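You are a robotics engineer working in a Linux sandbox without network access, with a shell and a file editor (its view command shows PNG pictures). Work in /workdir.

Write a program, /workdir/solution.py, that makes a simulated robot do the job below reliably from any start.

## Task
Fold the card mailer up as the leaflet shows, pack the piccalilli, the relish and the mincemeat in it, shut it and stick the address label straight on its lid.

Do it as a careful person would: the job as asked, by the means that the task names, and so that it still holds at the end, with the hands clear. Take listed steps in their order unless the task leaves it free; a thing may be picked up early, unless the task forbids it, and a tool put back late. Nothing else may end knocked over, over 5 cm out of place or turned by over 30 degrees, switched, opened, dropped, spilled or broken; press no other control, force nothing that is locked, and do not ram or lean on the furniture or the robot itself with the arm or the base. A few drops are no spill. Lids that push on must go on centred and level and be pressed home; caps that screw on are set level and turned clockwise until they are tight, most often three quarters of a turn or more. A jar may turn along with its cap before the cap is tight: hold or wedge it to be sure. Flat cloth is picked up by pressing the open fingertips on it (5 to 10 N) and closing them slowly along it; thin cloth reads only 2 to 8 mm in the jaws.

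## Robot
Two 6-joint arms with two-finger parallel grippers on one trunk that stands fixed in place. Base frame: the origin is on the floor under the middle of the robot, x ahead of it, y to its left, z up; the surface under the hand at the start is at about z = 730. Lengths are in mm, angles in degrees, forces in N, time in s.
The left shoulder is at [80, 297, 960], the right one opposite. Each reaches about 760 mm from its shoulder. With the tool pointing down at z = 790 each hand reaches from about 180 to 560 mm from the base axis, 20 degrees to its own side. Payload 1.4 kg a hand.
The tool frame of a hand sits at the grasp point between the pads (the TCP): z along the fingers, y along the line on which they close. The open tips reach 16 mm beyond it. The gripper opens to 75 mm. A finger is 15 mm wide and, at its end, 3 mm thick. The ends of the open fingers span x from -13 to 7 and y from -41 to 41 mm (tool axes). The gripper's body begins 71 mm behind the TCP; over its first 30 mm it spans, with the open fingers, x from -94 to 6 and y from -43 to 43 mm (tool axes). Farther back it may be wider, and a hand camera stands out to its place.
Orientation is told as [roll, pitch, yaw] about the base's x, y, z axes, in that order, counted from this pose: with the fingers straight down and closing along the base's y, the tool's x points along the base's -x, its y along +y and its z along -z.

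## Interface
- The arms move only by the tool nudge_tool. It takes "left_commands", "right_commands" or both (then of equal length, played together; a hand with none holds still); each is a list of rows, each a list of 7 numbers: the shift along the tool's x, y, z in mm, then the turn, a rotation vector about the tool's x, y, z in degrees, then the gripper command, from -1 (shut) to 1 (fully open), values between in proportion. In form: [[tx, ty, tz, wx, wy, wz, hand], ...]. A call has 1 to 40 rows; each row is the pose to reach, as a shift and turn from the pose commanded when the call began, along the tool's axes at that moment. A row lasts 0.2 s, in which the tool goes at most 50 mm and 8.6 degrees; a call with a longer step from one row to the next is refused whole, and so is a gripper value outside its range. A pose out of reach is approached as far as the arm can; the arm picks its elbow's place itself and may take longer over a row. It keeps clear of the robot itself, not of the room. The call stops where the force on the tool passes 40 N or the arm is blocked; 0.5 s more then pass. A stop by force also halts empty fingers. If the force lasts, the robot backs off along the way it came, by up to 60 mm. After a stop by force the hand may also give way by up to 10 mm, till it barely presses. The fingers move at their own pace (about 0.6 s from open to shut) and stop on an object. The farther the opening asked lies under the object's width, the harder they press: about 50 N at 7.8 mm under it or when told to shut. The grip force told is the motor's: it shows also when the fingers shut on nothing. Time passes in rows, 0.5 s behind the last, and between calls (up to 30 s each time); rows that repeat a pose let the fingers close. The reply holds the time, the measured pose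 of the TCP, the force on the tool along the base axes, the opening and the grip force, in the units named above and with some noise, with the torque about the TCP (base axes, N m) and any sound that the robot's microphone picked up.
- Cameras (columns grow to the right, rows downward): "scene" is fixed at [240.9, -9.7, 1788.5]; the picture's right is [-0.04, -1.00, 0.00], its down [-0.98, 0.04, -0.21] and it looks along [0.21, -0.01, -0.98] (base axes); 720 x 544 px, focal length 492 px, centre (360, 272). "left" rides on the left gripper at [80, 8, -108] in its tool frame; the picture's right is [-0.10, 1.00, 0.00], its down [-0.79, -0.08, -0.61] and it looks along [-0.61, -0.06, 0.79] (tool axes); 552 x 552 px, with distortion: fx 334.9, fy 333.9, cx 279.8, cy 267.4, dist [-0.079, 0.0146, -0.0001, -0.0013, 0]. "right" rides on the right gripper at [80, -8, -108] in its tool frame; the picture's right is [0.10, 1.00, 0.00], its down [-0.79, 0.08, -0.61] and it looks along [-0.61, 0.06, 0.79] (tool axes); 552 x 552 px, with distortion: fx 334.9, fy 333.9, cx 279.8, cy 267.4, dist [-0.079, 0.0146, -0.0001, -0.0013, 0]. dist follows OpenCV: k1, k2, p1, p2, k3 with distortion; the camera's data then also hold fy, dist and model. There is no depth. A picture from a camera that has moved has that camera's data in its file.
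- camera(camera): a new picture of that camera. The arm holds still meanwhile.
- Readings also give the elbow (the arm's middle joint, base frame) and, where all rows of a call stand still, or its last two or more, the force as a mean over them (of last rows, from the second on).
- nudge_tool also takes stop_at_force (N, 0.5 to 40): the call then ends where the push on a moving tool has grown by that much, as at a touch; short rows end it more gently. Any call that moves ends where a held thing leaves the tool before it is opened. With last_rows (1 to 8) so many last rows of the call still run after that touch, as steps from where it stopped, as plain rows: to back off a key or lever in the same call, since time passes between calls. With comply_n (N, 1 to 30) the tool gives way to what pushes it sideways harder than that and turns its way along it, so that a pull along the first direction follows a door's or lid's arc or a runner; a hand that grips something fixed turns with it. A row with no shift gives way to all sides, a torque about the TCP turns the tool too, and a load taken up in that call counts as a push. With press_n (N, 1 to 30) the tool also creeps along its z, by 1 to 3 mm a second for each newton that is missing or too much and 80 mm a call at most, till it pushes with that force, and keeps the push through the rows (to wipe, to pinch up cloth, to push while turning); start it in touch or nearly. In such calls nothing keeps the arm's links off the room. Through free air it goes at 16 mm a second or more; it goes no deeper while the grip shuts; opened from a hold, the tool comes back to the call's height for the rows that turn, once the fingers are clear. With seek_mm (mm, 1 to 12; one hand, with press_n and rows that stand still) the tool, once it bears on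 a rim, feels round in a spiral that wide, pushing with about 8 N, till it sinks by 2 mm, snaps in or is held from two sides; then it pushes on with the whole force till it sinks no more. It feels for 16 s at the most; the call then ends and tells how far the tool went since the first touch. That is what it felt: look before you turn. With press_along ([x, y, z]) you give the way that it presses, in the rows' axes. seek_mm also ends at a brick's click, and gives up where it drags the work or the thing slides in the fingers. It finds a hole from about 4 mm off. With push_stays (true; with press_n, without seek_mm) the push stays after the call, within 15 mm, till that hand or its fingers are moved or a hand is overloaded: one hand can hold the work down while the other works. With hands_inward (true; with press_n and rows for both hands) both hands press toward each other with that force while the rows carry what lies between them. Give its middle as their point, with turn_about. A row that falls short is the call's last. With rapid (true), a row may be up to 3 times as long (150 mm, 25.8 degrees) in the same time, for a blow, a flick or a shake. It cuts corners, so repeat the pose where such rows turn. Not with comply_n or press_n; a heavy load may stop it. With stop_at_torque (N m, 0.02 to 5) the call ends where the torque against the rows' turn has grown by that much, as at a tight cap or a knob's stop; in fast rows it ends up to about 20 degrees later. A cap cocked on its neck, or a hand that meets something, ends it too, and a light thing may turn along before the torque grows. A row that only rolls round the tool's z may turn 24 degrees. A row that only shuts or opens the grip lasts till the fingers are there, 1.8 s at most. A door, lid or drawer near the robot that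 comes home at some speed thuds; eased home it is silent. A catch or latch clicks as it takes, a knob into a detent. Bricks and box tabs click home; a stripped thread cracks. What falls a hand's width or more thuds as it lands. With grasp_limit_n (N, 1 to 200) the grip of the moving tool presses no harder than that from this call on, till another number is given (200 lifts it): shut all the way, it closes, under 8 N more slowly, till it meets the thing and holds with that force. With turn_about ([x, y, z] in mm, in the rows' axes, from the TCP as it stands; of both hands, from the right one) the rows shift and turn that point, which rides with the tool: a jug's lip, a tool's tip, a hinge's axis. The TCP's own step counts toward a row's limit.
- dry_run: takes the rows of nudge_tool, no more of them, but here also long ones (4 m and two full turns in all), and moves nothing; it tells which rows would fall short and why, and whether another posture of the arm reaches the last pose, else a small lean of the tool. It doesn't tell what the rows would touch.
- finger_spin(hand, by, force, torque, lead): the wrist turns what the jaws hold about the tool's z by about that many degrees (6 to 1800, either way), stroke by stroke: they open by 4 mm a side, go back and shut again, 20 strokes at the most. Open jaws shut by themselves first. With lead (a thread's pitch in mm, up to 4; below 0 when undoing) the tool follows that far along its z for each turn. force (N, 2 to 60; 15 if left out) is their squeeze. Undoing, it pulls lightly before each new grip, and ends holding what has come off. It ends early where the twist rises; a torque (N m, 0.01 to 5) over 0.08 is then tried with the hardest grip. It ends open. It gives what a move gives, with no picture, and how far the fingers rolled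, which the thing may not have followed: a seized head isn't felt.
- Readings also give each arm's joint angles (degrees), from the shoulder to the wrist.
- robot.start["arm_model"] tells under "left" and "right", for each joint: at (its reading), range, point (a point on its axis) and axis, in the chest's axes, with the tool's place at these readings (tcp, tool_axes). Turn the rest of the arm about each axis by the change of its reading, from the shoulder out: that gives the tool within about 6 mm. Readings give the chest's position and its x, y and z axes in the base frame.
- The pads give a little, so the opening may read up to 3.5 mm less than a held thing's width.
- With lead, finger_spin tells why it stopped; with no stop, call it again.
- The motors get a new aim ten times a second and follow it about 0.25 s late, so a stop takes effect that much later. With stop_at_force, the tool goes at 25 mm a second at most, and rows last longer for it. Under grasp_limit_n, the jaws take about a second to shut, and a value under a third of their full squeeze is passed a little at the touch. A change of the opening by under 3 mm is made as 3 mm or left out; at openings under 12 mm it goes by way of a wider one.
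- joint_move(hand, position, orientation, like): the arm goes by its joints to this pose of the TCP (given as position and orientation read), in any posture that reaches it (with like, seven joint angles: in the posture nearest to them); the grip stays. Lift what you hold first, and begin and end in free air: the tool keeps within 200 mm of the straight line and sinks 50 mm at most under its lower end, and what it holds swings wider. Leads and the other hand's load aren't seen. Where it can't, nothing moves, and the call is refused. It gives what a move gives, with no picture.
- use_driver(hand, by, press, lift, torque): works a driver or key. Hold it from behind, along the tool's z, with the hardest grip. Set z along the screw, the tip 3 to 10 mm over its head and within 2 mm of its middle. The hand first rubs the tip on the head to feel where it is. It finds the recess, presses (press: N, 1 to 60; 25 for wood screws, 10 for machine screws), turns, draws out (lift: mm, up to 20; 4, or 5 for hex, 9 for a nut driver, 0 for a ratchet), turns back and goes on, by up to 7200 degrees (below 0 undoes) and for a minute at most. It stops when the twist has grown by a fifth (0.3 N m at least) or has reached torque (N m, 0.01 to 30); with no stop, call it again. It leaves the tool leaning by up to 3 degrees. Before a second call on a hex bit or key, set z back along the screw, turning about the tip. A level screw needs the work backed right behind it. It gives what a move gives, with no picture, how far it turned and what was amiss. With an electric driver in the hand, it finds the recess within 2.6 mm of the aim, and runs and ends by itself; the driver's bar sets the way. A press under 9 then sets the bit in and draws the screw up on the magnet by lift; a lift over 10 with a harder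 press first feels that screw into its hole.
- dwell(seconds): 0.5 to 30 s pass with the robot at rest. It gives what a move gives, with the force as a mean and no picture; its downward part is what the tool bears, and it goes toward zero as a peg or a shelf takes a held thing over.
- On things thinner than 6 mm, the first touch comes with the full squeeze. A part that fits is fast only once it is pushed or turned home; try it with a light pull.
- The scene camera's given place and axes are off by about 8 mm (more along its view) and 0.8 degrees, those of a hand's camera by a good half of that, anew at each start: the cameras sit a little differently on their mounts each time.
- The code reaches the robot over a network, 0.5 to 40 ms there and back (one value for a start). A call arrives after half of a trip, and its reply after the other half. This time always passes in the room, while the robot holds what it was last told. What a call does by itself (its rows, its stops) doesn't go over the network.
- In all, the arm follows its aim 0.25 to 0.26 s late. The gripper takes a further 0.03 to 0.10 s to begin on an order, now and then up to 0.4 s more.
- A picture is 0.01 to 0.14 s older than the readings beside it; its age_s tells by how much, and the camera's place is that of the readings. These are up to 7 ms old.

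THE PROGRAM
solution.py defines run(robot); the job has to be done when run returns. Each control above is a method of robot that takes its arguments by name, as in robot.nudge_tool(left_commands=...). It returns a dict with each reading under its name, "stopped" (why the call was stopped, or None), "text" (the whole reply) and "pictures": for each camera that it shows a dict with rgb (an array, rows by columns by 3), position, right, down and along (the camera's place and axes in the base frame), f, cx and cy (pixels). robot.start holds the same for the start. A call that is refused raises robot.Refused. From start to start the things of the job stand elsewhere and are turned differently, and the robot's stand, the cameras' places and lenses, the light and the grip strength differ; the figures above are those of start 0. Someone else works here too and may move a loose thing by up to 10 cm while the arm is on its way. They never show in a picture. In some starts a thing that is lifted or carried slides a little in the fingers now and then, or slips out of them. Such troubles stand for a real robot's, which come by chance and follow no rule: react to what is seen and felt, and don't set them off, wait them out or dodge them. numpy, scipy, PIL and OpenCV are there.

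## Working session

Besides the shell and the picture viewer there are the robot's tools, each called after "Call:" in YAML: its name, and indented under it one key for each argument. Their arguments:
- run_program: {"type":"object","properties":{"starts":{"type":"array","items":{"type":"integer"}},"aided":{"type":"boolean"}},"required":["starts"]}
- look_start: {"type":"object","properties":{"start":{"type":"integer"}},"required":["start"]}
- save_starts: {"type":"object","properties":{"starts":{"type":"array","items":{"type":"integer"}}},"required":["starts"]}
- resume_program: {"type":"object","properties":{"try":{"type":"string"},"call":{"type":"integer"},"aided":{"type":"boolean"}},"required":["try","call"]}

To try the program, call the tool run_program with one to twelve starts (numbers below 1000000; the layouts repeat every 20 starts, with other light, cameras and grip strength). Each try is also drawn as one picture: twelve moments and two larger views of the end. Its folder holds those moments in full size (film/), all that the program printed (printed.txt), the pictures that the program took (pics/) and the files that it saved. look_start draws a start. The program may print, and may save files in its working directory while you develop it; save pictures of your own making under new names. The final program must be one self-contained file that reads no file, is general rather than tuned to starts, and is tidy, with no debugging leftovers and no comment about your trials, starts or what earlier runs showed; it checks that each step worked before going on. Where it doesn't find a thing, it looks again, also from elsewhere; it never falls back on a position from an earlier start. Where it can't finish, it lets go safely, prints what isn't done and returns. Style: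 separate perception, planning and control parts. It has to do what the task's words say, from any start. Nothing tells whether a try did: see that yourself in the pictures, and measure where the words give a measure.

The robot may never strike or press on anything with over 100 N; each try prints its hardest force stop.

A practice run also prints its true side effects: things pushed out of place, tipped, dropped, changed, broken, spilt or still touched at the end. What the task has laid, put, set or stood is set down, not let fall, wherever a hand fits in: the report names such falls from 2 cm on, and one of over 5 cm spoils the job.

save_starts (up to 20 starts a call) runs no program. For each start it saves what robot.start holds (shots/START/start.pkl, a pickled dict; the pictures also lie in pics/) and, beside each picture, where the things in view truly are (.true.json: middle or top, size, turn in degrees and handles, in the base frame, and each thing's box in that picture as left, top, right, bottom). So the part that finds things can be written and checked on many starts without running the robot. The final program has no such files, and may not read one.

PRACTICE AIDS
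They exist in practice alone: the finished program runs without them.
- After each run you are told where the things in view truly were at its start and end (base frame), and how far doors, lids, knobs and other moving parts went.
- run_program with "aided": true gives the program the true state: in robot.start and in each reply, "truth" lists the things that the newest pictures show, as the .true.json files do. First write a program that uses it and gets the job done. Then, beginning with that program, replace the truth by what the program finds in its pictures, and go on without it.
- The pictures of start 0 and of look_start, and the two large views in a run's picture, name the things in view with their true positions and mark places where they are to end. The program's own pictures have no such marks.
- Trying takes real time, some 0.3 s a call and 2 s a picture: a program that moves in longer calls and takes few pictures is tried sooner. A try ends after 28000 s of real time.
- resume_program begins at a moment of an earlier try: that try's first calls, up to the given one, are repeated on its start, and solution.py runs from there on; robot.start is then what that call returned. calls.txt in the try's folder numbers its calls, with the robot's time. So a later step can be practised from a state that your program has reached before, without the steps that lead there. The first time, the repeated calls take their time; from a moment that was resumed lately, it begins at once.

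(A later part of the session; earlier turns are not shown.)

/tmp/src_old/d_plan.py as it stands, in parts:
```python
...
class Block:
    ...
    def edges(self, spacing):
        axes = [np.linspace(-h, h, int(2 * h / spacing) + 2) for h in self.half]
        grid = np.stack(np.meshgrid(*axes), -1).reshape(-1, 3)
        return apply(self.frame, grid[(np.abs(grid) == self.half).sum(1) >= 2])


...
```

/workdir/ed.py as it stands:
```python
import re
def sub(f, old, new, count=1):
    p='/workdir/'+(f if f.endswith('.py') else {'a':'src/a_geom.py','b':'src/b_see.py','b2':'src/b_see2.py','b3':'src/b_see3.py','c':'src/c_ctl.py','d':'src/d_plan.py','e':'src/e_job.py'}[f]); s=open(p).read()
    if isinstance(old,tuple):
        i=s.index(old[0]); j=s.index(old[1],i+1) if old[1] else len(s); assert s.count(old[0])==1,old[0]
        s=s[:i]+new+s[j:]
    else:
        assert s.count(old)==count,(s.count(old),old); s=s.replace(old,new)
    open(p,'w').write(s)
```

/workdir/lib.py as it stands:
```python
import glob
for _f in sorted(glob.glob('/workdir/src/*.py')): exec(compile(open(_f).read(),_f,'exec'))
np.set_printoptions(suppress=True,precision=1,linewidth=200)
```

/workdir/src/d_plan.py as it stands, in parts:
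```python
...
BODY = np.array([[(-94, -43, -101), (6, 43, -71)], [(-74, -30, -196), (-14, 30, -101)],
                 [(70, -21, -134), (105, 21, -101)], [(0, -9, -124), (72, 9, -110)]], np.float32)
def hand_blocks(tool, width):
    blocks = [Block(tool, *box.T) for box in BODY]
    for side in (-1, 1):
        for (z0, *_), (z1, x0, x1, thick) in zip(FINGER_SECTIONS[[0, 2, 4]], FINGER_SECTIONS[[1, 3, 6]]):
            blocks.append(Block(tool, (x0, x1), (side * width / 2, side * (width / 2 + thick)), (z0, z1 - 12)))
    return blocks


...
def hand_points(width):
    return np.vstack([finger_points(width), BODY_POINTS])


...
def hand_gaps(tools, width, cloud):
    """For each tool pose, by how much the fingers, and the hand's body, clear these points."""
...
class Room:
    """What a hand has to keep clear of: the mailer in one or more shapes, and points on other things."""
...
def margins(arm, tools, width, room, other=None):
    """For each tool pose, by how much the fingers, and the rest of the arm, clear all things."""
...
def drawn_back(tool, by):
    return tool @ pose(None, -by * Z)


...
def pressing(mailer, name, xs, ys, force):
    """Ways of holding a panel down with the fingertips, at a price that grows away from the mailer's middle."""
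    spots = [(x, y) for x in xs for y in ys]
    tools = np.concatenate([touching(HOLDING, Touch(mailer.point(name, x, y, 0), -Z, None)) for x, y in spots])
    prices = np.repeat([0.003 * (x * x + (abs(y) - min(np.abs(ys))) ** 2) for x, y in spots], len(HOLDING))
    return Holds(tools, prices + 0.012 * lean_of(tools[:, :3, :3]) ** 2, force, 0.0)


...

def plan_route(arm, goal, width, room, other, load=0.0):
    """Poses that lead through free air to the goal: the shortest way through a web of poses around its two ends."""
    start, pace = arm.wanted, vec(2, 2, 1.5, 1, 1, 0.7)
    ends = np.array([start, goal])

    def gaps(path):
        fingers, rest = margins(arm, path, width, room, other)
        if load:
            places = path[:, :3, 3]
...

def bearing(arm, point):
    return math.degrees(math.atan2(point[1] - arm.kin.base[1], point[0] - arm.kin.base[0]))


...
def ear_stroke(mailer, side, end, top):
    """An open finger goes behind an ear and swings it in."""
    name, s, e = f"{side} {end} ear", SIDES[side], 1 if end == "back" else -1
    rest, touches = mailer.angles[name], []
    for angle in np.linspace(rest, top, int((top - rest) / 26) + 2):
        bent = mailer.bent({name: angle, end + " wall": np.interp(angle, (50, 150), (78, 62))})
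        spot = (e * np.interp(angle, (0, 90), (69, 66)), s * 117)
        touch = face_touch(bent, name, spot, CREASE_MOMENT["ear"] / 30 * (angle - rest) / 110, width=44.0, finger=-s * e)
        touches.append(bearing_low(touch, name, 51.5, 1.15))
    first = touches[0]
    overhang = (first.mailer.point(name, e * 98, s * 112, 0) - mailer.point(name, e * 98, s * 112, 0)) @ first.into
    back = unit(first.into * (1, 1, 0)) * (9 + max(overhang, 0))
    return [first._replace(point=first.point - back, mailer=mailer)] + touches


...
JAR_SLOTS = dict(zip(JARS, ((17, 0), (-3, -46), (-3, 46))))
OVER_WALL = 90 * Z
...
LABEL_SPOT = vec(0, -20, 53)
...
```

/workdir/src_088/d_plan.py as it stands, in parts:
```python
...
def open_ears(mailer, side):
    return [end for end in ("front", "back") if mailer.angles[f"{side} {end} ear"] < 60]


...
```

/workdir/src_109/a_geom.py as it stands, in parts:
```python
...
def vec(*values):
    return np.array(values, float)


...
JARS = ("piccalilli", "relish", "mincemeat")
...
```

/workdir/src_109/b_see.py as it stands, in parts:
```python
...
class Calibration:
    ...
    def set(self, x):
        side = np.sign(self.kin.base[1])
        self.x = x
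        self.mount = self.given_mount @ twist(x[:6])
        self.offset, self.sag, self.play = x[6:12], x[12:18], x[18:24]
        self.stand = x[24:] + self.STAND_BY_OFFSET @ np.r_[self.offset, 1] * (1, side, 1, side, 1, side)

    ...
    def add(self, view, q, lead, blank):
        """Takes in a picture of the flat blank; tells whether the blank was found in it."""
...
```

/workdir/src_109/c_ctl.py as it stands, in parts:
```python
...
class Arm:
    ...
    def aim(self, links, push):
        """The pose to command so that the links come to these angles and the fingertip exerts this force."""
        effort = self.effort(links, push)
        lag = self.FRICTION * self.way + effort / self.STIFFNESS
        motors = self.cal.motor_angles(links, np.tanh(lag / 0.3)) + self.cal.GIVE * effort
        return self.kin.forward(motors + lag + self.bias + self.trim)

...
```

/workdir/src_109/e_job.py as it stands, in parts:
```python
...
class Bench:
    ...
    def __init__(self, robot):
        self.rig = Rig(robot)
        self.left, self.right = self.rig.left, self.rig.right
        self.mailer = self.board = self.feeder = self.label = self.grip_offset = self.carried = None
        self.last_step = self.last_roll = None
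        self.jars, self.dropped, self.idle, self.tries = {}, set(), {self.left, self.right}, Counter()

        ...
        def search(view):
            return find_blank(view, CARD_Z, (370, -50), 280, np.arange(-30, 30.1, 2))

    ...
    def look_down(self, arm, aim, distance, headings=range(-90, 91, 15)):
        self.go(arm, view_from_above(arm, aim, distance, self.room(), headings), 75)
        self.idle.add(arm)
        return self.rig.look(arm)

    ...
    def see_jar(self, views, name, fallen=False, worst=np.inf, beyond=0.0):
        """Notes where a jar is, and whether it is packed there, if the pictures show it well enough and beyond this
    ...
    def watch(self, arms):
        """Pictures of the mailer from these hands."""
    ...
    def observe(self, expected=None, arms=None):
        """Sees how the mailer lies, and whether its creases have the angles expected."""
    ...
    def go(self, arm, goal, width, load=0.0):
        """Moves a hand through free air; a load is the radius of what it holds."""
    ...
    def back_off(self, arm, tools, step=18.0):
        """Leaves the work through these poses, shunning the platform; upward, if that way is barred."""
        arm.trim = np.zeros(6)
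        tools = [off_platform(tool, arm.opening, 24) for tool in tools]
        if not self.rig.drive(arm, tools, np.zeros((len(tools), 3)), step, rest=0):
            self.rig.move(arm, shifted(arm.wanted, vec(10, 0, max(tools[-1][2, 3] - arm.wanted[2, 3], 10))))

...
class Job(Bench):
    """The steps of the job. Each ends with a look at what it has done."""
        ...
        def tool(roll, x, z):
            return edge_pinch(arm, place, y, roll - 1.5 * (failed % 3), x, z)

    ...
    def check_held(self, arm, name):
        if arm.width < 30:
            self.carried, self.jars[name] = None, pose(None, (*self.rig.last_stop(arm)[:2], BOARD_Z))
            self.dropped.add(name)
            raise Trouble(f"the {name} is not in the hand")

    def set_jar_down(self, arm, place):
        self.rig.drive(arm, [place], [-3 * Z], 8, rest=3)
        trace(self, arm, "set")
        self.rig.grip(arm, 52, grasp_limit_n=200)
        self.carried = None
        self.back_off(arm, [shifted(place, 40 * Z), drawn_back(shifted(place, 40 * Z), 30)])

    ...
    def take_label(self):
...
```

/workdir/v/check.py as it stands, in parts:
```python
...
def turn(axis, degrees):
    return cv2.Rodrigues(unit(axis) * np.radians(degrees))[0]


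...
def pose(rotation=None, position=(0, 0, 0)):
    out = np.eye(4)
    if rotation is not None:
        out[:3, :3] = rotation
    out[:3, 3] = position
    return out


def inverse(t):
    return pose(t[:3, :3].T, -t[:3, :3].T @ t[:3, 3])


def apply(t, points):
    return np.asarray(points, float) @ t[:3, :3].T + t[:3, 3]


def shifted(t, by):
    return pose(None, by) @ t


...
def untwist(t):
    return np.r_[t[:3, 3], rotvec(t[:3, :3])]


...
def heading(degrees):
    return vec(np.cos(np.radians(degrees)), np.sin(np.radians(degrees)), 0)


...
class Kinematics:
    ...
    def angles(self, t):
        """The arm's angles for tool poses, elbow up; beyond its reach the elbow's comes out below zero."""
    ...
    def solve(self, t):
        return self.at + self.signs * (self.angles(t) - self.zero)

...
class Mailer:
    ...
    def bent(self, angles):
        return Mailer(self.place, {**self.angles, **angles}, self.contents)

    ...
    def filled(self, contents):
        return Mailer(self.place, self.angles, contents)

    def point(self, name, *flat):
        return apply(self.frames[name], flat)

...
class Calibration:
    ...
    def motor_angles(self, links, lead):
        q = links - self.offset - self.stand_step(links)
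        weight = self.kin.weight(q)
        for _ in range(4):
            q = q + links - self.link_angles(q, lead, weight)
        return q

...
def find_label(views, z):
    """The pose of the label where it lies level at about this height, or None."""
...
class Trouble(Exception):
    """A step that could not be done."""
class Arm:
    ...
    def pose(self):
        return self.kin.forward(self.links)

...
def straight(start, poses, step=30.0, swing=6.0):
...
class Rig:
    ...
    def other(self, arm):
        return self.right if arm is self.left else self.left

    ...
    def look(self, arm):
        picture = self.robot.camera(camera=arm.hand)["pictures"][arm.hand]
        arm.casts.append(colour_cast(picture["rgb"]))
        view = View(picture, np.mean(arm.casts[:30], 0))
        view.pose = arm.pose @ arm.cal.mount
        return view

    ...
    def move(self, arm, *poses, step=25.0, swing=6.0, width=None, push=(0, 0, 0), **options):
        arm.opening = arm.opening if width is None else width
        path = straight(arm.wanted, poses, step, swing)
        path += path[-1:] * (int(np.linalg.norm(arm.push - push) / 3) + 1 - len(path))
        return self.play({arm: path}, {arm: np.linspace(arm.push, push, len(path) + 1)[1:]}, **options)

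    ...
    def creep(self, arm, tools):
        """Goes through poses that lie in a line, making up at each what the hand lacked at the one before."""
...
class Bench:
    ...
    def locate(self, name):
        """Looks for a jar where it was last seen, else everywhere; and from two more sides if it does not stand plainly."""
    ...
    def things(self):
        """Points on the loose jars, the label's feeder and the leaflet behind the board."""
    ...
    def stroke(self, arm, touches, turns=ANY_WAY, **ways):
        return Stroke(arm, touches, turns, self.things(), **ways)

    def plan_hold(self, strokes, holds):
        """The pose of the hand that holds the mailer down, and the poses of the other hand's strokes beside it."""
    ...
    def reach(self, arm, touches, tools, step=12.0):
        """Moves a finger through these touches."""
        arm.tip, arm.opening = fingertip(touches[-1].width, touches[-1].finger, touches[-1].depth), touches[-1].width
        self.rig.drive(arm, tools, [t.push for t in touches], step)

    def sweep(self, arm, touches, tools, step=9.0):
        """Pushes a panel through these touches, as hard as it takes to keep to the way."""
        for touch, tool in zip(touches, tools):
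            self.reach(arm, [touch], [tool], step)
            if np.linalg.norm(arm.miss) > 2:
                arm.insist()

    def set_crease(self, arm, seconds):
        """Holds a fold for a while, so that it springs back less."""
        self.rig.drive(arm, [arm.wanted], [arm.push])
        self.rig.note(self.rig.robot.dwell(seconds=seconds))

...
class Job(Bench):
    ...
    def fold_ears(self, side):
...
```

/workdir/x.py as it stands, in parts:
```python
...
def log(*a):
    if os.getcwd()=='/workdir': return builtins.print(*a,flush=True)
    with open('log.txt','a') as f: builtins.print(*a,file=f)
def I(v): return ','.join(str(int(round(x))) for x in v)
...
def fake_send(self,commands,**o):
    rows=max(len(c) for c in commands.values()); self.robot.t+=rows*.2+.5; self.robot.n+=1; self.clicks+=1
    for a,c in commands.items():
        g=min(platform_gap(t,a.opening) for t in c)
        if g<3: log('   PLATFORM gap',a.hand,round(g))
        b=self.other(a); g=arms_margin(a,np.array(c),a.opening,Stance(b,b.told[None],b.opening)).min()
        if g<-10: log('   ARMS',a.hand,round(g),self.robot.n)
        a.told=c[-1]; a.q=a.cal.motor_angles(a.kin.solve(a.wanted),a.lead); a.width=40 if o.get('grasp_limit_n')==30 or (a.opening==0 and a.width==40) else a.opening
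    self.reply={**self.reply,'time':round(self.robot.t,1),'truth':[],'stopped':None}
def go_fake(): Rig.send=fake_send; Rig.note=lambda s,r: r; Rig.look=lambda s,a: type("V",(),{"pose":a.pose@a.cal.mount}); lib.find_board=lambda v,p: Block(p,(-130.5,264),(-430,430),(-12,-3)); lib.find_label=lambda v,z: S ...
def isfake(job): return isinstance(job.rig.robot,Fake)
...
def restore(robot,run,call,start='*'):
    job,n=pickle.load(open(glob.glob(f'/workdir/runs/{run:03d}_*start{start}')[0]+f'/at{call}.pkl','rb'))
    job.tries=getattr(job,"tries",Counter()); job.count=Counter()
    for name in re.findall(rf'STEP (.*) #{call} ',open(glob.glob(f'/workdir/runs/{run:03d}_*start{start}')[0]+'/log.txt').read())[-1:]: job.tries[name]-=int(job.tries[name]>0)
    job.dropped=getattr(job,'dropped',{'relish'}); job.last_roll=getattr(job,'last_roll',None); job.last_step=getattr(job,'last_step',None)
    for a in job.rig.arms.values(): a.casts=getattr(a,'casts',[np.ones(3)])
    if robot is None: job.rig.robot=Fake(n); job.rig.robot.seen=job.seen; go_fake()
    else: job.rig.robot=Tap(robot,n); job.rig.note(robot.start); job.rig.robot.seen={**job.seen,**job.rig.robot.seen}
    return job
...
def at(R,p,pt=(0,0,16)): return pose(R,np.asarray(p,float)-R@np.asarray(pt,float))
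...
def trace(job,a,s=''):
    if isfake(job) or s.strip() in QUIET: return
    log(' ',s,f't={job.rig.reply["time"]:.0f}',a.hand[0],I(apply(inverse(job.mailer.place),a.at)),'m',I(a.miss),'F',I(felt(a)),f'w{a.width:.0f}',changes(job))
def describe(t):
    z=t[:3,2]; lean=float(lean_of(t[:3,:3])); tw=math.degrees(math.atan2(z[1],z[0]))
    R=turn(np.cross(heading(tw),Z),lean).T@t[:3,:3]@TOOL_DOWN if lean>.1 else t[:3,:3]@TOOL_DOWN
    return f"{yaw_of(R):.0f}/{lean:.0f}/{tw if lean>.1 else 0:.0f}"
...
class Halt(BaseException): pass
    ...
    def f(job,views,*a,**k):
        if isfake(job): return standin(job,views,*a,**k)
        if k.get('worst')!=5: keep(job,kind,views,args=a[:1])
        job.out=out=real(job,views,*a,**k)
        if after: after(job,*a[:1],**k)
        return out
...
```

View /workdir/v/m.png

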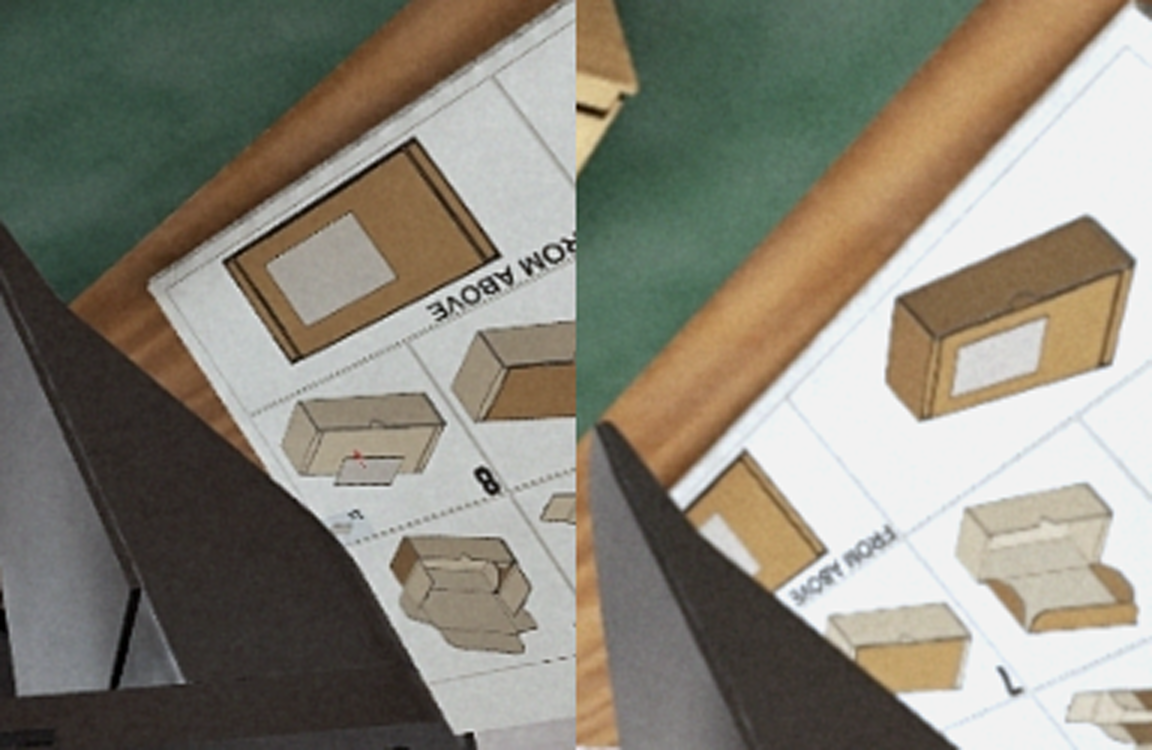

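```bash
cd /workdir; grep -n "def slack" -A7 src/*.py; grep -h "out of reach" runs/10[29]_*/log.txt | wc -l; for f in runs/10[29]_*/log.txt; do awk -v f=$f '/^STEP/{s=$0; sub(/ #.*/,"",s)} /out of reach|leant/{m=$0; sub(/.*can: /,"",m); sub(/.*nudge_tool /,"",m); if (s!=ls) print substr(f,6,12),substr(s,6),"|",substr(p,1,22),"|",substr(m,1,110); ls=s} {if($0!~/call/)p=$0}' $f; done | head -30
```

```text
src/a_geom.py:174:    def slack(self, q):
src/a_geom.py-175-        """Degrees to the nearest joint limit; a nearly straight or tightly folded elbow counts as one."""
src/a_geom.py-176-        elbow = q[..., 2]
src/a_geom.py-177-        return np.minimum(np.minimum(q - self.range[:, 0], self.range[:, 1] - q).min(-1),
src/a_geom.py-178-                          np.minimum(np.maximum(elbow - 22, elbow / 3), 160 - elbow))
src/a_geom.py-179-
src/a_geom.py-180-    def forearm(self, t):
src/a_geom.py-181-        """The middles of balls (see RADII) that stand for the wrist, its motor and the forearm, for each tool pose."""
--
src/b_see.py:239:    def slack(self, links):
src/b_see.py-240-        """Degrees to the nearest limit of a motor, roughly."""
src/b_see.py-241-        return self.kin.slack(links - self.offset - self.stand_step(links))
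src/b_see.py-242-
src/b_see.py-243-    def add(self, view, q, lead, blank):
src/b_see.py-244-        """Takes in a picture of the flat blank; tells whether the blank was found in it."""
src/b_see.py-245-        seen, _ = find_blank(view, blank[2, 3], blank[:2, 3], 70, np.arange(-10, 10.1, 2.5) + yaw_of(blank))
src/b_see.py-246-        fit = fit_camera_to_blank(view, np.eye(4), inverse(seen) @ view.pose)
39
102_start306 fold the right wall |   rub t=631 r -18,-88, | row 1 (row 1: the arm can't take that pose from this posture; short by 0.0 mm and 4.0 degrees)
102_start306 fold the left wall |   rub t=730 l -21,85,3 | row 1 (row 1: the arm would meet the other arm; short by 8.0 mm and 1.0 degrees)
102_start307 fold the right wall |   rub t=670 r -20,-80, | row 1 (row 1: the arm can't take that pose from this posture; short by 0.0 mm and 4.0 degrees)
102_start311 fold the front wall |    plan l 14 |0/20/-90 | row 11 (row 11: the arm would meet the other arm; short by 17.0 mm and 5.0 degrees)
102_start312 fold the left wall |   squeeze t=829 l -27, | row 1 (row 1: the arm can't take that pose from this posture; short by 0.0 mm and 3.0 degrees)
102_start312 stick the label on |   hold t=1309 l 15,5,5 | row 14 (row 14: the arm would meet the robot's body; short by 10.0 mm and 3.0 degrees)
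102_start316 raise the front edge | STEP raise the front e | row 8 (row 8: the arm would meet the robot's body; short by 5.0 mm and 1.0 degrees)
102_start317 fold the right wall |   rub t=694 r -22,-78, | row 1 (row 1: the arm can't take that pose from this posture; short by 0.0 mm and 3.0 degrees)
102_start319 fold the front wall |    plan l 19 |-30/30/- | row 8 (row 8: the arm would meet the other arm; short by 19.0 mm and 3.0 degrees)
102_start321 stick the label on |   hold t=1321 l 14,8,5 | row 14 (row 14: the arm would meet the robot's body; short by 3.0 mm and 0.0 degrees)
109_start316 fold the right wall |   carry t=681 l -52,52 | row 20 (row 20: the arm would meet the robot's body; short by 3.0 mm and 6.0 degrees)
109_start321 stick the label on |   hold t=1343 l 15,7,5 | row 14 (row 14: the arm would meet the robot's body; short by 5.0 mm and 0.0 degrees)
109_start322 stick the label on |   hold t=1338 l 14,7,5 | row 14 (row 14: the arm would meet the robot's body; short by 4.0 mm and 0.0 degrees)
109_start323 stick the label on |   hold t=1283 l 12,7,5 | row 14 (row 14: the arm would meet the robot's body; short by 4.0 mm and 0.0 degrees)
109_start324 stick the label on |   hold t=1266 l 16,7,5 | row 12 (row 12: the arm would meet the robot's body; short by 6.0 mm and 0.0 degrees)
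109_start328 fold the front wall |    plan l 16 |0/20/-90 | row 11 (row 11: the arm would meet the other arm; short by 8.0 mm and 2.0 degrees)
109_start328 fold the left wall |   rub t=776 l -20,88,8 | row 1 (row 1: the arm can't take that pose from this posture; short by 0.0 mm and 3.0 degrees)
109_start333 fold the right ears |    plan l 35 |-0/20/-3 | row 9 (row 9: the arm would meet the robot's body; short by 10.0 mm and 2.0 degrees)
109_start334 fold the left wall |   squeeze t=795 l -23, | row 1 (row 1: the arm would meet the other arm; short by 6.0 mm and 1.0 degrees)
109_start334 stick the label on |   hold t=1423 l 15,8,5 | row 12 (row 12: the arm would meet the robot's body; short by 5.0 mm and 0.0 degrees)
109_start336 fold the right ears |   off t=539 r -20,-94, | the left forearm leant on something, up to 6 N
109_start336 fold the right wall |   carry t=728 l -53,53 | row 20 (row 20: the arm would meet the robot's body; short by 2.0 mm and 3.0 degrees)
109_start340 stick the label on |   hold t=1302 l 15,6,5 | row 13 (row 13: the arm would meet the robot's body; short by 3.0 mm and 0.0 degrees)
```

```bash
cd /workdir; cat > t2.py <<'E'
from ed import sub
sub('c',('        for tilt in range(11):','    def aim('),'''        best, most = None, -8
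        for tilt in range(11):
            links = self.kin.solve(tip @ pose(turn(axis, -tilt), 0 * Z) @ inverse(tip) @ tool)
            slack = self.kin.slack(self.cal.motor_angles(links, 0))
            if slack > 1:
                return links
            if slack > most:
                best, most = links, slack
        if best is None:
            raise Trouble(f"the {self.hand} hand cannot reach {np.round(tool[:3, 3])}")
        return best

''')
sub('c','''        left = [{arm: rows[min(sources''','''        force = re.search(r"limit at (\\d+) N", stop)
        if force:
            tries = 1 if int(force[1]) > 44 else min(tries, 2)
        left = [{arm: rows[min(sources''')
sub('c','''            return failed is None
''','''            return failed is None
        stop = self.reply["text"]
''')
sub('c','''pushes lists the force to exert at each."""
        for arm in paths:''','''pushes lists the force to exert at each. After a stop the
        rest of the way is tried again, unless the hand has met something hard."""
        for arm in paths:''')
sub('d','''0.01 * wanted[0] * far''','''min(0.01 * wanted[0], 0.14) * far''')
sub('d','for wanted in (vec(14, 6), vec(6, 0), vec(2, -5)):','for wanted in (vec(28, 20), vec(14, 6), vec(6, 0), vec(2, -5)):')
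sub('e','''        rig.creep(arm, [shifted(place, height * Z) for height in (76, 60, 45, 28, 12)])
        self.check_held(arm, name)
''','''        rig.creep(arm, [shifted(place, height * Z) for height in (76, 60, 45, 28, 12)])
        self.check_held(arm, name)
        if arm.at[2] - place[2, 3] > 26:
            self.back_off(arm, [shifted(place, OVER_WALL)])
            self.observe(arms=[rig.other(arm)])
            self.jars.update({each: self.mailer.place @ pose(None, (*spot, 0)) for each, spot in mailer.contents.items()})
            self.mailer = self.mailer.filled({})
            raise Trouble(f"the {name} meets something on its way down")
''')
sub('e','''            self.see_jar([view], each, worst=12)
''','''            self.see_jar([view], each, worst=12)
        self.upset |= {name, *mailer.contents} & set(self.jars)
''')
sub('e','''        self.check_held(arm, name)
        return off
''','''        self.check_held(arm, name)
        if arm.width < 39.3 and name not in self.upset:
            self.upset.add(name)
            raise Trouble(f"the {name} is gripped by its ends")
        return off
''')
sub('e','''        self.carried = (arm, pick)
        self.jars.pop(name, None)
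''','''        self.carried = (arm, pick, {name: self.jars.pop(name, planned)})
''')
sub('e','''                    pick = self.carried[1]
                    self.rig.move(arm, shifted(arm.wanted, 40 * Z), shifted(pick, 70 * Z), shifted(pick, 16 * Z))
                    self.set_jar_down(arm, pick)
''','''                    self.put_back(*self.carried)
''')
sub('e','''    def move_aside(self, name):''','''    def put_back(self, arm, pick, jar):
        try:
            self.go(arm, shifted(pick, 16 * Z), 42, 33)
        except Trouble:
            self.rig.move(arm, shifted(arm.wanted, 40 * Z), shifted(pick, 70 * Z), shifted(pick, 16 * Z))
        self.jars.update(jar)
        self.set_jar_down(arm, pick)

    def move_aside(self, name):''')
sub('e','''[-3 * Z], 8, rest=3)''','''[-3 * Z], 6, rest=3)''')
sub('e','6 * Z - 40 * heading(30)','6 * Z - 34 * heading(30)')
sub('e',('''        self.observe()
        top = mailer.point("base", *LABEL_SPOT)''','    def see_held_label'),'''        self.observe()
        if not self.see_stuck_label():
            raise Trouble("the label is not on the lid")

    def see_stuck_label(self):
        top = self.mailer.point("base", *LABEL_SPOT)
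        label = find_label(self.watch([self.left]) + [self.look_down(self.right, top, 260)], top[2])
        if label is None or np.linalg.norm(label[:3, 3] - top) > 60:
            return False
        self.label = label
        trace_note("label", untwist(inverse(self.mailer.place) @ label).round(1))
        return True

''')
sub('e','''        self.take_label()
        self.go(arm, shifted(laid''','''        if self.tries["stick the label on"] > 1 and self.see_stuck_label():
            return
        self.take_label()
        self.go(arm, shifted(laid''')
E
python t2.py; sed -i 's/self\.dropped/self.upset/g' src/e_job.py; sed -i "s/job.dropped=getattr(job,'dropped',{'relish'})/job.upset=getattr(job,'upset',getattr(job,'dropped',set()))/" x.py; sed -i 's/a.width=40 if o.get/a.width=41 if o.get/; s/a.opening==0 and a.width==40/a.opening==0 and a.width==41/; s/lib.find_label=lambda v,z: SHUTTING_PLACE/lib.find_label=lambda v,z: shifted(SHUTTING_PLACE,LABEL_SPOT)/' x.py; grep -h "gripped.* l " runs/10[29]_*/log.txt runs/094*/log.txt | grep -o " w[0-9]* " | sort | uniq -c | tr '\n' ' '; OMP_NUM_THREADS=1 sh all.sh 2 4 10 16 2>&1 | cut -c1-300
```

```text
      1  w0       26  w2        2  w38        1  w40      120  w41       12  w42        1  w47        1  w54  L 2 mra:0 rfe:rl:34 ffw:16 db:0 fbw:49 lbw:2 fre:33 fle:35 rbw:18 frw:34 llb:13 flw:22 pp:3 pr:3 pm:4 1 pm:2 flw:8 frw:11 ftf:7 sl:28 slo:[NOTE label [ -3. -17.  53.   0.   0.   0.]] sim 1028 calls 444 cpu 39
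L 4 mpa:0 mra:0 pb:0 rfe:rl:28 ffw:17 db:0 fbw:50 lbw:2 fre:37 fle:34 rbw:20 frw:36 llb:13 flw:24 pp:3 pr:3 pm:2 flw:10 frw:11 ftf:7 sl:28 slo:[NOTE label [ -3. -17.  53.   0.   0.   0.]] sim 1033 calls 447 cpu 40
L 10 mpa:0 mra:24 rfe:rl:37 ffw:18 db:0 fbw:51 lbw:2 fre:37 fle:34 rbw:19 frw:35 llb:13 flw:21 pp:3 pr:27 pm:21 flw:9 frw:11 ftf:9 sl:28 slo:[NOTE label [ -3. -17.  53.   0.   0.   0.]] sim 1009 calls 441 cpu 38
L 16 mra:0 pb:0 rfe:rl:40 ffw:17 db:0 fbw:50 lbw:2 fre:38 fle:33 rbw:13 frw:42 llb:13 flw:19 pp:8 pr:3 pm:2 flw:14 frw:8 ftf:5 sl:27 slo:[NOTE label [ -3. -17.  53.   0.   0.   0.]] sim 1024 calls 435 cpu 40
```

```bash
cd /workdir; cat > t2.py <<'E'
from ed import sub
sub('e',('            self.jars.update({each: self.mailer.place','            raise Trouble(f"the {name} meets'),'''            self.upset |= set(mailer.contents)
''')
sub('e','''        self.locate(name)
        if name not in self.jars:
            return
''','''        for each in self.upset & set(self.mailer.contents):
            self.jars[each] = self.mailer.place @ pose(None, (*self.mailer.contents[each], 0))
            self.locate(each)
            if each in self.jars:
                return
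        self.locate(name)
        if name not in self.jars:
            return
''')
sub('e','''                del self.jars[name]
''','''                del self.jars[name]
                self.upset.discard(name)
''')
sub('e','pose(None, (*JAR_SLOTS[name], 0))','pose(None, jar_slot(name, mailer.contents))')
sub('d','''def jar_grasps(''','''def jar_slot(name, contents):
    """Where a jar is to stand in the tray; an outer one gives way a little to the one in the middle."""
    x, y = JAR_SLOTS[name]
    out, (u, v) = np.sign(y), contents.get(JARS[0], JAR_SLOTS[JARS[0]])
    return vec(x, out * np.clip(out * v + math.sqrt(max(49 ** 2 - (x - u) ** 2, 0)), abs(y), 50), 0)


def jar_grasps(''')
E
python t2.py; grep -h "JAR.* in " runs/10[29]_*/log.txt | awk '{print $3,$5}' | sort | awk '{a[$1]=a[$1]" "$2} END{for(k in a) print k,a[k]}' | cut -c1-600; cat > t.py <<'E'
from x import *
# how near does the camera come in the strokes and routes?
import sys
for s in (336,330):
    c=int(re.findall(r'STEP fold the right ears.* #(\d+)',open(f'runs/109_start{s}/log.txt').read())[0]); job=restore(None,109,c,s)
    real=lib.plan_route; ph=Job.plan_hold
    def pr(arm,goal,width,room,other,load=0.):
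        p=real(arm,goal,width,room,other,load); f,r=margins(arm,np.array(p),width,room); print('  route',arm.hand,len(p),round(f.min()),round(r.min()),'end',round(f[-1]),round(r[-1])); return p
    def ph2(self,strokes,holds):
        h,paths=ph(self,strokes,holds)
        for st,p in zip(strokes,paths): print('  body gaps',[round(float(hand_gaps(np.array([t]),x.width,Room([x.mailer],self.things()).cloud)[1][0])) for t,x in zip(p,st.touches)],[round(float(hand_gaps(np.array([t]),x.width,Room([self.mailer],self.things()).cloud)[1][0])) for t,x in zip(p,st.touches)],[describe(t) for t in p])
        return h,paths
    lib.plan_route=pr; Job.plan_hold=ph2
    job.fold_ears('right'); lib.plan_route=real; Job.plan_hold=ph
E
OMP_NUM_THREADS=1 python t.py
```

```text
picc  12,3 12,6 13,2 13,3 13,3 13,4 13,5 14,0 14,0 14,1 14,1 14,1 14,2 14,2 14,3 14,3 14,3 14,3 14,3 14,4 15,2 15,2 15,2 15,3 15,3 15,3 15,3 15,4 15,4 15,4 15,5 16,0 16,2 16,2 16,2 16,3 16,3 16,3 16,4 16,4 16,4 16,5 16,5 16,6 17,0 17,3 17,3 17,4 18,1 18,2 18,2 19,3 19,4 19,5 20,2 20,2 20,6 20,6 21,1 21,3 21,5 21,5 22,2 30,1 31,1 31,1 32,3
minc  -1,48 -10,46 -2,55 -3,43 -3,44 -3,46 -3,46 -3,47 -3,47 -3,49 -4,44 -4,46 -4,47 -4,47 -5,43 -5,43 -6,46 -6,46 -7,46 -7,48 0,46
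reli  -2,-43 -2,-44 -2,-44 -2,-44 -2,-45 -3,-40 -3,-40 -3,-43 -3,-44 -3,-47 -4,-42 -4,-42 -4,-43 -4,-43 -4,-43 -4,-43 -4,-44 -4,-44 -4,-44 -4,-44 -4,-44 -4,-45 -4,-45 -5,-40 -5,-41 -5,-42 -5,-44 -5,-44 -5,-44 -5,-45 -5,-46 -5,-46 -5,-46 -5,-47 -6,-40 -6,-41 -6,-42 -6,-43 -6,-43 -6,-46 -8,-39 -8,-44 -9,-43 -9,-44 30,-45
   plan l 39 |-120/20/-90 |-60/12/40 -60/22/60 |-100/45/120 -60/32/80
  body gaps [59, 60, 57, 43, 58, 51, 46, 46] [59, 60, 57, 43, 56, 51, 46, 46] ['-60/12/40', '-60/22/40', '-40/22/60', '-40/22/60', '-60/22/60', '-60/22/60', '-60/22/60', '-60/22/60']
  body gaps [25, 30, 28, 25, 20, 25, 24, 32, 23] [25, 27, 25, 24, 32, 31, 24, 27, 15] ['-100/45/120', '-100/45/120', '-100/45/120', '-80/32/120', '-60/22/100', '-60/22/100', '-60/22/100', '-60/32/80', '-60/32/80']
  route left 13 23 32 end 23 32
  route right 19 27 71 end 27 71
  route right 23 26 25 end 26 28
  route left 13 10 45 end 145 172
  route right 17 25 41 end 144 172
   plan l 41 |60/20/-60 |-60/12/40 -20/12/60 |-100/45/120 -60/32/80
  body gaps [62, 60, 50, 36, 23, 24, 26, 29] [62, 61, 50, 36, 23, 24, 26, 29] ['-60/12/40', '-60/22/40', '-40/22/60', '-20/22/60', '-0/12/80', '20/12/80', '-0/12/80', '-20/12/60']
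  body gaps [23, 30, 29, 31, 28, 34, 33, 25, 22] [23, 27, 27, 32, 36, 36, 29, 15, 10] ['-100/45/120', '-100/45/120', '-100/45/120', '-80/32/100', '-60/22/80', '-60/22/80', '-60/22/80', '-60/22/80', '-60/32/80']
  route left 19 23 20 end 23 25
  route right 19 30 60 end 30 60
  route right 27 21 22 end 21 42
  route left 19 9 22 end 135 171
  route right 17 31 47 end 133 170
```

```bash
cd /workdir; cat > t.py <<'E'
from x import *
import sys
NEW=BODY.copy(); OLD=BODY.copy(); OLD[2]=[(64,-22,-126),(94,22,-96)]; OLD[3]=[(0,-9,-122),(70,9,-108)]
for s in (336,330,321,340):
    c=int(re.findall(r'STEP fold the right ears.* #(\d+)',open(f'runs/109_start{s}/log.txt').read())[0]); job=restore(None,109,c,s)
    ph=Job.plan_hold
    def ph2(self,strokes,holds):
        h,paths=ph(self,strokes,holds); BODY[:]=NEW; M=inverse(self.mailer.place)
        P=np.array(straight(paths[1][0],paths[1][1:],12,7))
        print(s,'bw',round(self.mailer.angles['back wall']),round(self.mailer.angles['lid']),'wing tip',I(apply(M,self.mailer.point('right lid wing',160,-122,0))))
        for b in (62,68,74,80): print('  ',b,I(hand_gaps(P,44,Room([self.mailer.bent({'back wall':b})],self.things()).cloud)[1]))
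        if s==336: print([I(apply(M@t,vec(87,-8,-118))) for t in paths[1]])
        raise Halt
    Job.plan_hold=ph2; BODY[:]=OLD
    try: job.fold_ears('right')
    except Halt: pass
    Job.plan_hold=ph
E
OMP_NUM_THREADS=1 python t.py; for s in 321 322 324 330 340; do sed -n '/STEP fold the right ears/,/SEE/p' runs/109_start$s/log.txt | sed -n '8,11p' | cut -c1-120; done
```

```text
   plan l 39 |-120/20/-90 |-60/12/20 -60/22/80 |-100/45/120 -60/32/80
336 bw 69 0 wing tip 90,-122,100
   62 27,27,26,27,33,38,37,38,41,40,41,41,41,42,43,40,37,33,30,27,23
   68 27,27,26,25,25,31,36,34,35,32,32,32,33,33,34,31,28,25,22,19,16
   74 27,29,28,27,24,24,30,33,31,26,24,24,24,24,25,22,19,16,13,12,9
   80 35,32,31,29,26,23,22,29,31,24,18,15,16,16,17,13,10,7,5,4,1
['128,-123,169', '112,-127,169', '98,-130,172', '13,-119,176', '-26,-106,169', '-47,-70,162', '-48,-56,164', '-46,-65,164', '-41,-81,157']
   plan l 41 |60/20/-60 |-60/12/40 -20/22/60 |-100/45/120 -60/22/60
330 bw 72 0 wing tip 83,-122,102
   62 24,27,26,26,31,38,36,37,39,40,43,47,50,46,42,42,42,36,30,26,24
   68 24,27,27,26,24,29,36,34,34,32,34,38,41,37,33,33,33,26,20,17,15
   74 26,27,28,28,24,23,28,34,31,27,26,29,33,28,24,24,23,17,10,9,6
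   80 36,33,32,31,27,24,21,27,32,25,20,20,24,19,16,15,14,7,1,1,0
   plan l 38 |60/20/-60 |-60/22/80 -20/22/80 |-100/45/120 -80/22/80
321 bw 70 4 wing tip 82,-122,102
   62 26,27,26,25,28,37,36,36,38,42,51,52,54,48,41,36,32,30,28
   68 26,28,27,26,24,27,35,33,33,34,40,42,44,38,31,27,23,21,19
   74 30,29,29,28,25,23,26,34,31,26,31,32,34,27,21,17,13,12,10
   80 37,35,33,32,27,24,20,24,32,22,21,22,24,17,11,7,3,2,2
   plan l 40 |60/20/-30 |-60/32/80 -80/22/100 |-20/22/140 -80/22/80
340 bw 72 6 wing tip 78,-122,103
   62 4,0,0,0,6,11,18,23,37,38,36,33,35,37,40,33,26,27,27,27
   68 16,10,6,1,4,11,18,23,31,31,29,27,28,29,31,24,18,18,18,18
   74 25,20,16,12,6,11,17,23,25,25,23,21,21,21,22,16,9,9,9,9
   80 23,23,21,19,6,11,18,23,19,19,16,14,13,13,14,7,1,0,0,0
   s t=577 r 39,-74,24 m 5,-1,1 F 0,1,1 w44 bw=77 rbe=139 rlw=-2
   s t=578 r 43,-60,18 m -1,2,-1 F 0,0,0 w44 bw=76 fw=76 lid=4 rbe=162 rfe=91
  set t=582 r 44,-59,17 m -1,3,-1 F 0,-1,1 w44 lid=3 rfe=90
  off t=584 r 38,-105,69 m 7,1,0 F -1,0,0 w44 bw=74 fw=75 rbe=94 rfe=82
   s t=524 r 37,-74,23 m 3,-2,0 F 1,1,-1 w44 rbe=136 rfe=105
   s t=525 r 44,-65,20 m -1,-3,1 F 1,2,-2 w44 lid=-2 rbe=158 rfe=93 rlw=-9
  set t=529 r 43,-64,18 m -1,-2,-1 F 2,3,-2 w44 
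  off t=531 r 39,-103,69 m 7,1,0 F -1,-1,1 w44 fw=65 rbe=91 rfe=75
   s t=552 r 37,-75,23 m 4,-2,0 F 0,2,-1 w44 bw=79 rbe=135 rfe=105
   s t=553 r 46,-64,18 m 2,-2,-1 F 1,2,-1 w44 bw=71 rbe=158 rfe=95
  set t=557 r 45,-61,18 m 1,1,-1 F 0,1,1 w44 
  off t=559 r 37,-106,68 m 6,0,-1 F -1,0,1 w44 fw=65 rbe=92 rfe=76
   s t=601 r 39,-73,25 m 5,-1,2 F 1,2,-1 w44 bw=74 rbe=134
   s t=602 r 37,-69,16 m -7,-7,-3 F 2,3,-3 w44 rbe=140
  set t=606 r 43,-65,17 m -2,-2,-1 F 2,4,-4 w44 rbe=154
  off t=608 r 29,-93,72 m 7,3,0 F 0,-1,0 w44 rbe=88
   s t=513 r 37,-71,23 m 3,0,1 F 0,1,0 w44 rbe=134
   s t=515 r 42,-64,14 m -3,-3,-4 F 1,0,0 w44 rbe=153 rfe=105
  set t=519 r 45,-63,17 m 0,-1,-2 F 1,0,0 w44 rbe=158 rfe=95
  off t=521 r 31,-105,70 m 6,0,1 F -1,0,-1 w44 rbe=91
```

```bash
cd /workdir; cat lib.py; cat > solution.py <<'E'
import sys; sys.path.insert(0,'/workdir')
from x import *
def run(robot):
    self=job=restore(robot,109,217,336); rig=job.rig
    BODY[2]=[(64,-22,-126),(94,22,-96)]; BODY[3]=[(0,-9,-122),(70,9,-108)]
    lib.BODY_POINTS = np.vstack([block.edges(24) for block in hand_blocks(np.eye(4), 0)[:4]]); hand_points.cache_clear()
    old=open('/workdir/src_109/d_plan.py').read(); exec(old[old.index('def plan_route'):old.index('def bearing(')],lib.__dict__)
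    side='right'; arm=job.right; holder=job.left; mailer=job.mailer
    ends = self.open_ears(side)
    strokes = [ear_stroke(mailer, side, end, 155 if end == "back" else 150) for end in ends]
    holds = pressing(mailer, "base", (-20, 0, 20), holder.side * vec(0, 25, 50), 16)
    hold, paths = self.plan_hold([self.stroke(arm, touches) for touches in strokes], holds)
    self.hold(holder, hold, 16)
    for end, touches, tools in zip(ends, strokes, paths):
        self.go(arm, drawn_back(tools[0], 50), 44); trace(self,arm,'gone')
        self.reach(arm, touches[:1], tools[:1]); trace(self,arm,'first'); rig.look(holder)
        if end=='front': self.reach(arm, touches[1:-2], tools[1:-2], 9)
        else:
            for t,T in zip(touches[1:-2], tools[1:-2]):
                self.reach(arm,[t],[T],9); rig.look(arm); trace(self,arm,describe(T)+' cam '+I(apply(inverse(mailer.place)@arm.pose,vec(87,-8,-118))))
        self.sweep(arm, touches[-2:], tools[-2:])
        self.set_crease(arm, 3)
        self.back_off(arm, tools[-2:-4:-1] + [drawn_back(tools[-3], 50)])
        trace(self, arm, "off")
        self.mailer = self.mailer.bent({f"{side} {end} ear": 88})
E
```

```text
import glob
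for _f in sorted(glob.glob('/workdir/src/*.py')): exec(compile(open(_f).read(),_f,'exec'))
np.set_printoptions(suppress=True,precision=1,linewidth=200)
```

Call:
resume_program:
  try: "109_start336"
  call: 217
  aided: true

```text
start 336: the program ran to its end; ended at 562 s after 31 calls; force stops 0; side effects: parcel is still touched; picture: runs/110_start336/film.png
truly, at the start (base frame, mm): card mailer middle [285.0, -53.0, 740.0], turned -90.0 degrees; piccalilli middle [245.0, 297.0, 758.0], turned 142.0 degrees; card mailer inside top [289.0, -53.0, 742.0], turned -90.0 degrees; relish middle [209.0, 186.0, 758.0], turned 102.0 degrees; mincemeat middle [515.0, 282.0, 758.0], turned 1.0 degrees; address label middle [399.0, -389.0, 814.0], turned -90.0 degrees; card mailer left inner wall middle [287.0, 123.0, 740.0], turned to -0.0 degrees (shut 90.0, open 0.0); card mailer right outer wall middle [285.0, -171.0, 740.0], turned to 0.0 degrees (shut 90.0, open 0.0); card mailer right back ear middle [361.0, -164.0, 740.0], turned to 0.0 degrees (shut 90.0, open 0.0); card mailer right wall top middle [284.0, -201.0, 740.0], turned to -0.0 degrees (shut 90.0, open 0.0); card mailer left wall top middle [286.0, 94.0, 740.0], turned to -0.0 degrees (shut 90.0, open 0.0); card mailer back wall middle [364.0, -54.0, 740.0], turned to -0.0 degrees (shut 90.0, open 0.0); parcel project board middle [352.0, -54.0, 734.0], turned -90.0 degrees; card mailer right inner wall middle [284.0, -230.0, 740.0], turned to -0.0 degrees (shut 90.0, open 0.0); card mailer right front ear middle [208.0, -163.0, 740.0], turned to -0.0 degrees (shut 90.0, open 0.0); card mailer left outer wall middle [286.0, 64.0, 740.0], turned to 0.0 degrees (shut 90.0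, open 0.0)
truly, at the end (base frame, mm): card mailer middle [359.0, 0.0, 740.0], turned -88.0 degrees; piccalilli middle [245.0, 297.0, 758.0], turned 142.0 degrees; card mailer inside top [363.0, 0.0, 742.0], turned -88.0 degrees; relish middle [342.0, 324.0, 758.0], turned 162.0 degrees; mincemeat middle [515.0, 282.0, 758.0], turned 1.0 degrees; address label middle [399.0, -389.0, 814.0], turned -90.0 degrees; card mailer left front ear middle [293.0, 108.0, 763.0], turned to -1.2 degrees (shut 90.0, open 0.0); card mailer left outer wall middle [355.0, 118.0, 741.0], turned to 0.6 degrees (shut 90.0, open 0.0); card mailer front wall middle [296.0, -2.0, 764.0], turned to 64.8 degrees (shut 90.0, open 0.0); card mailer right front ear middle [319.0, -97.0, 772.0], turned to 67.6 degrees (shut 90.0, open 0.0); card mailer right back ear middle [403.0, -87.0, 772.0], turned to 86.5 degrees (shut 90.0, open 0.0); card mailer right lid wing middle [438.0, -83.0, 843.0], turned to 69.6 degrees (shut 90.0, open 0.0); card mailer right outer wall middle [363.0, -117.0, 741.0], turned to 0.0 degrees (shut 90.0, open 0.0); card mailer left wall top middle [354.0, 147.0, 741.0], turned to -0.2 degrees (shut 90.0, open 0.0); card mailer right wall top middle [364.0, -147.0, 741.0], turned to 0.3 degrees (shut 90.0, open 0.0); card mailer left back ear middle [422.0, 111.0, 761.0], turned to -14.4 degrees (shut 90.0, open 0.0)
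truly, parts that move: card mailer left inner wall turns from 90 (shut) to 0 (open) degrees: -0 at the start, -0 to 0.7 on the way, 0.4 at the end; card mailer right outer wall turns from 90 (shut) to 0 (open) degrees: 0 at the start, -0.5 to 0.1 on the way, 0 at the end; card mailer right back ear turns from 90 (shut) to 0 (open) degrees: 0 at the start, -34.5 to 155.7 on the way, 86.5 at the end; card mailer right wall top turns from 90 (shut) to 0 (open) degrees: -0 at the start, -0 to 0.3 on the way, 0.3 at the end; card mailer left wall top turns from 90 (shut) to 0 (open) degrees: -0 at the start, -0.2 to 0.5 on the way, -0.2 at the end; card mailer back wall turns from 90 (shut) to 0 (open) degrees: -0 at the start, -0 to 150.4 on the way, 67.7 at the end; card mailer right inner wall turns from 90 (shut) to 0 (open) degrees: -0 at the start, -0 to 0.1 on the way, 0.1 at the end; card mailer right front ear turns from 90 (shut) to 0 (open) degrees: -0 at the start, -3 to 152.7 on the way, 67.6 at the end
```

```bash
cd /workdir; cut -c1-170 runs/110*/log.txt
```

```text
   plan l 40 |60/20/-60 |-60/12/20 -20/12/60 |-100/45/120 -60/22/60
  hold t=516 l -23,55,4 m -3,5,1 F 0,-2,-18 w0 M355,-1,740 y-91 t0 bw=69 fw=76 lbe=-15
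  gone t=520 r -65,-110,68 m -1,-2,1 F 0,1,-2 w44 
  first t=522 r -75,-117,14 m -1,0,-1 F 0,0,1 w44 
   s t=528 r -31,-81,20 m 1,-5,-3 F -1,2,0 w44 M355,-2,740 fw=72 rfe=110
   s t=529 r -41,-63,23 m -2,3,1 F -1,1,0 w44 fw=66 rfe=153
  set t=534 r -40,-65,22 m -1,1,1 F -1,0,0 w44 rfe=149
  off t=537 r -21,-94,68 m 6,3,-3 F 0,0,2 w44 rfe=86
  gone t=543 r 61,-142,73 m 1,-1,3 F 0,1,0 w44 rbe=-15
  first t=545 r 84,-111,16 m 1,0,3 F 0,0,0 w44 
  -100/45/120 cam 111,-128,164 t=546 r 65,-115,9 m -3,-1,-4 F 0,0,0 w44 rbe=-9
  -100/45/120 cam 97,-129,168 t=547 r 53,-117,12 m -1,0,-4 F 0,-1,1 w44 bw=74 rbe=8
  -80/32/100 cam 17,-120,174 t=549 r 48,-118,14 m 3,-1,-3 F -1,0,0 w44 bw=85 rbe=17
  -60/22/100 cam -20,-106,167 t=551 r 42,-113,16 m 7,-2,-2 F -1,1,0 w44 rbe=35
  -60/12/80 cam -39,-79,154 t=552 r 35,-119,14 m 6,-19,-6 F -1,6,-4 w44 M355,-2,741 bw=95 rbe=34 rlw=2
  -60/12/60 cam -46,-67,142 t=553 r 35,-122,11 m 6,-35,-12 F 0,8,-4 w44 y-90 rbe=33 rlw=14
   call 244 nudge_tool the left forearm leant on something, up to 6 N
   s t=554 r 40,-117,9 m 6,-46,-13 F 1,10,-6 w45 M358,0,740 y-89 bw=94 rbe=36 rlw=22
   call 245 nudge_tool the left forearm leant on something, up to 8 N
   s t=555 r 35,-77,13 m -10,-14,-6 F 3,14,-7 w44 M359,0,740 y-88 bw=93 lid=2 rbe=124 rlw=91
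   call 246 nudge_tool the left forearm leant on something, up to 4 N
  set t=560 r 40,-31,34 m -4,31,15 F 2,6,-4 w44 bw=68 fw=65 rbe=152 rfe=106 rlw=102
  off t=562 r 29,-88,75 m 6,7,3 F 0,-1,-1 w44 bw=67 lbe=-14 rbe=86 rfe=68 rlw=70
```

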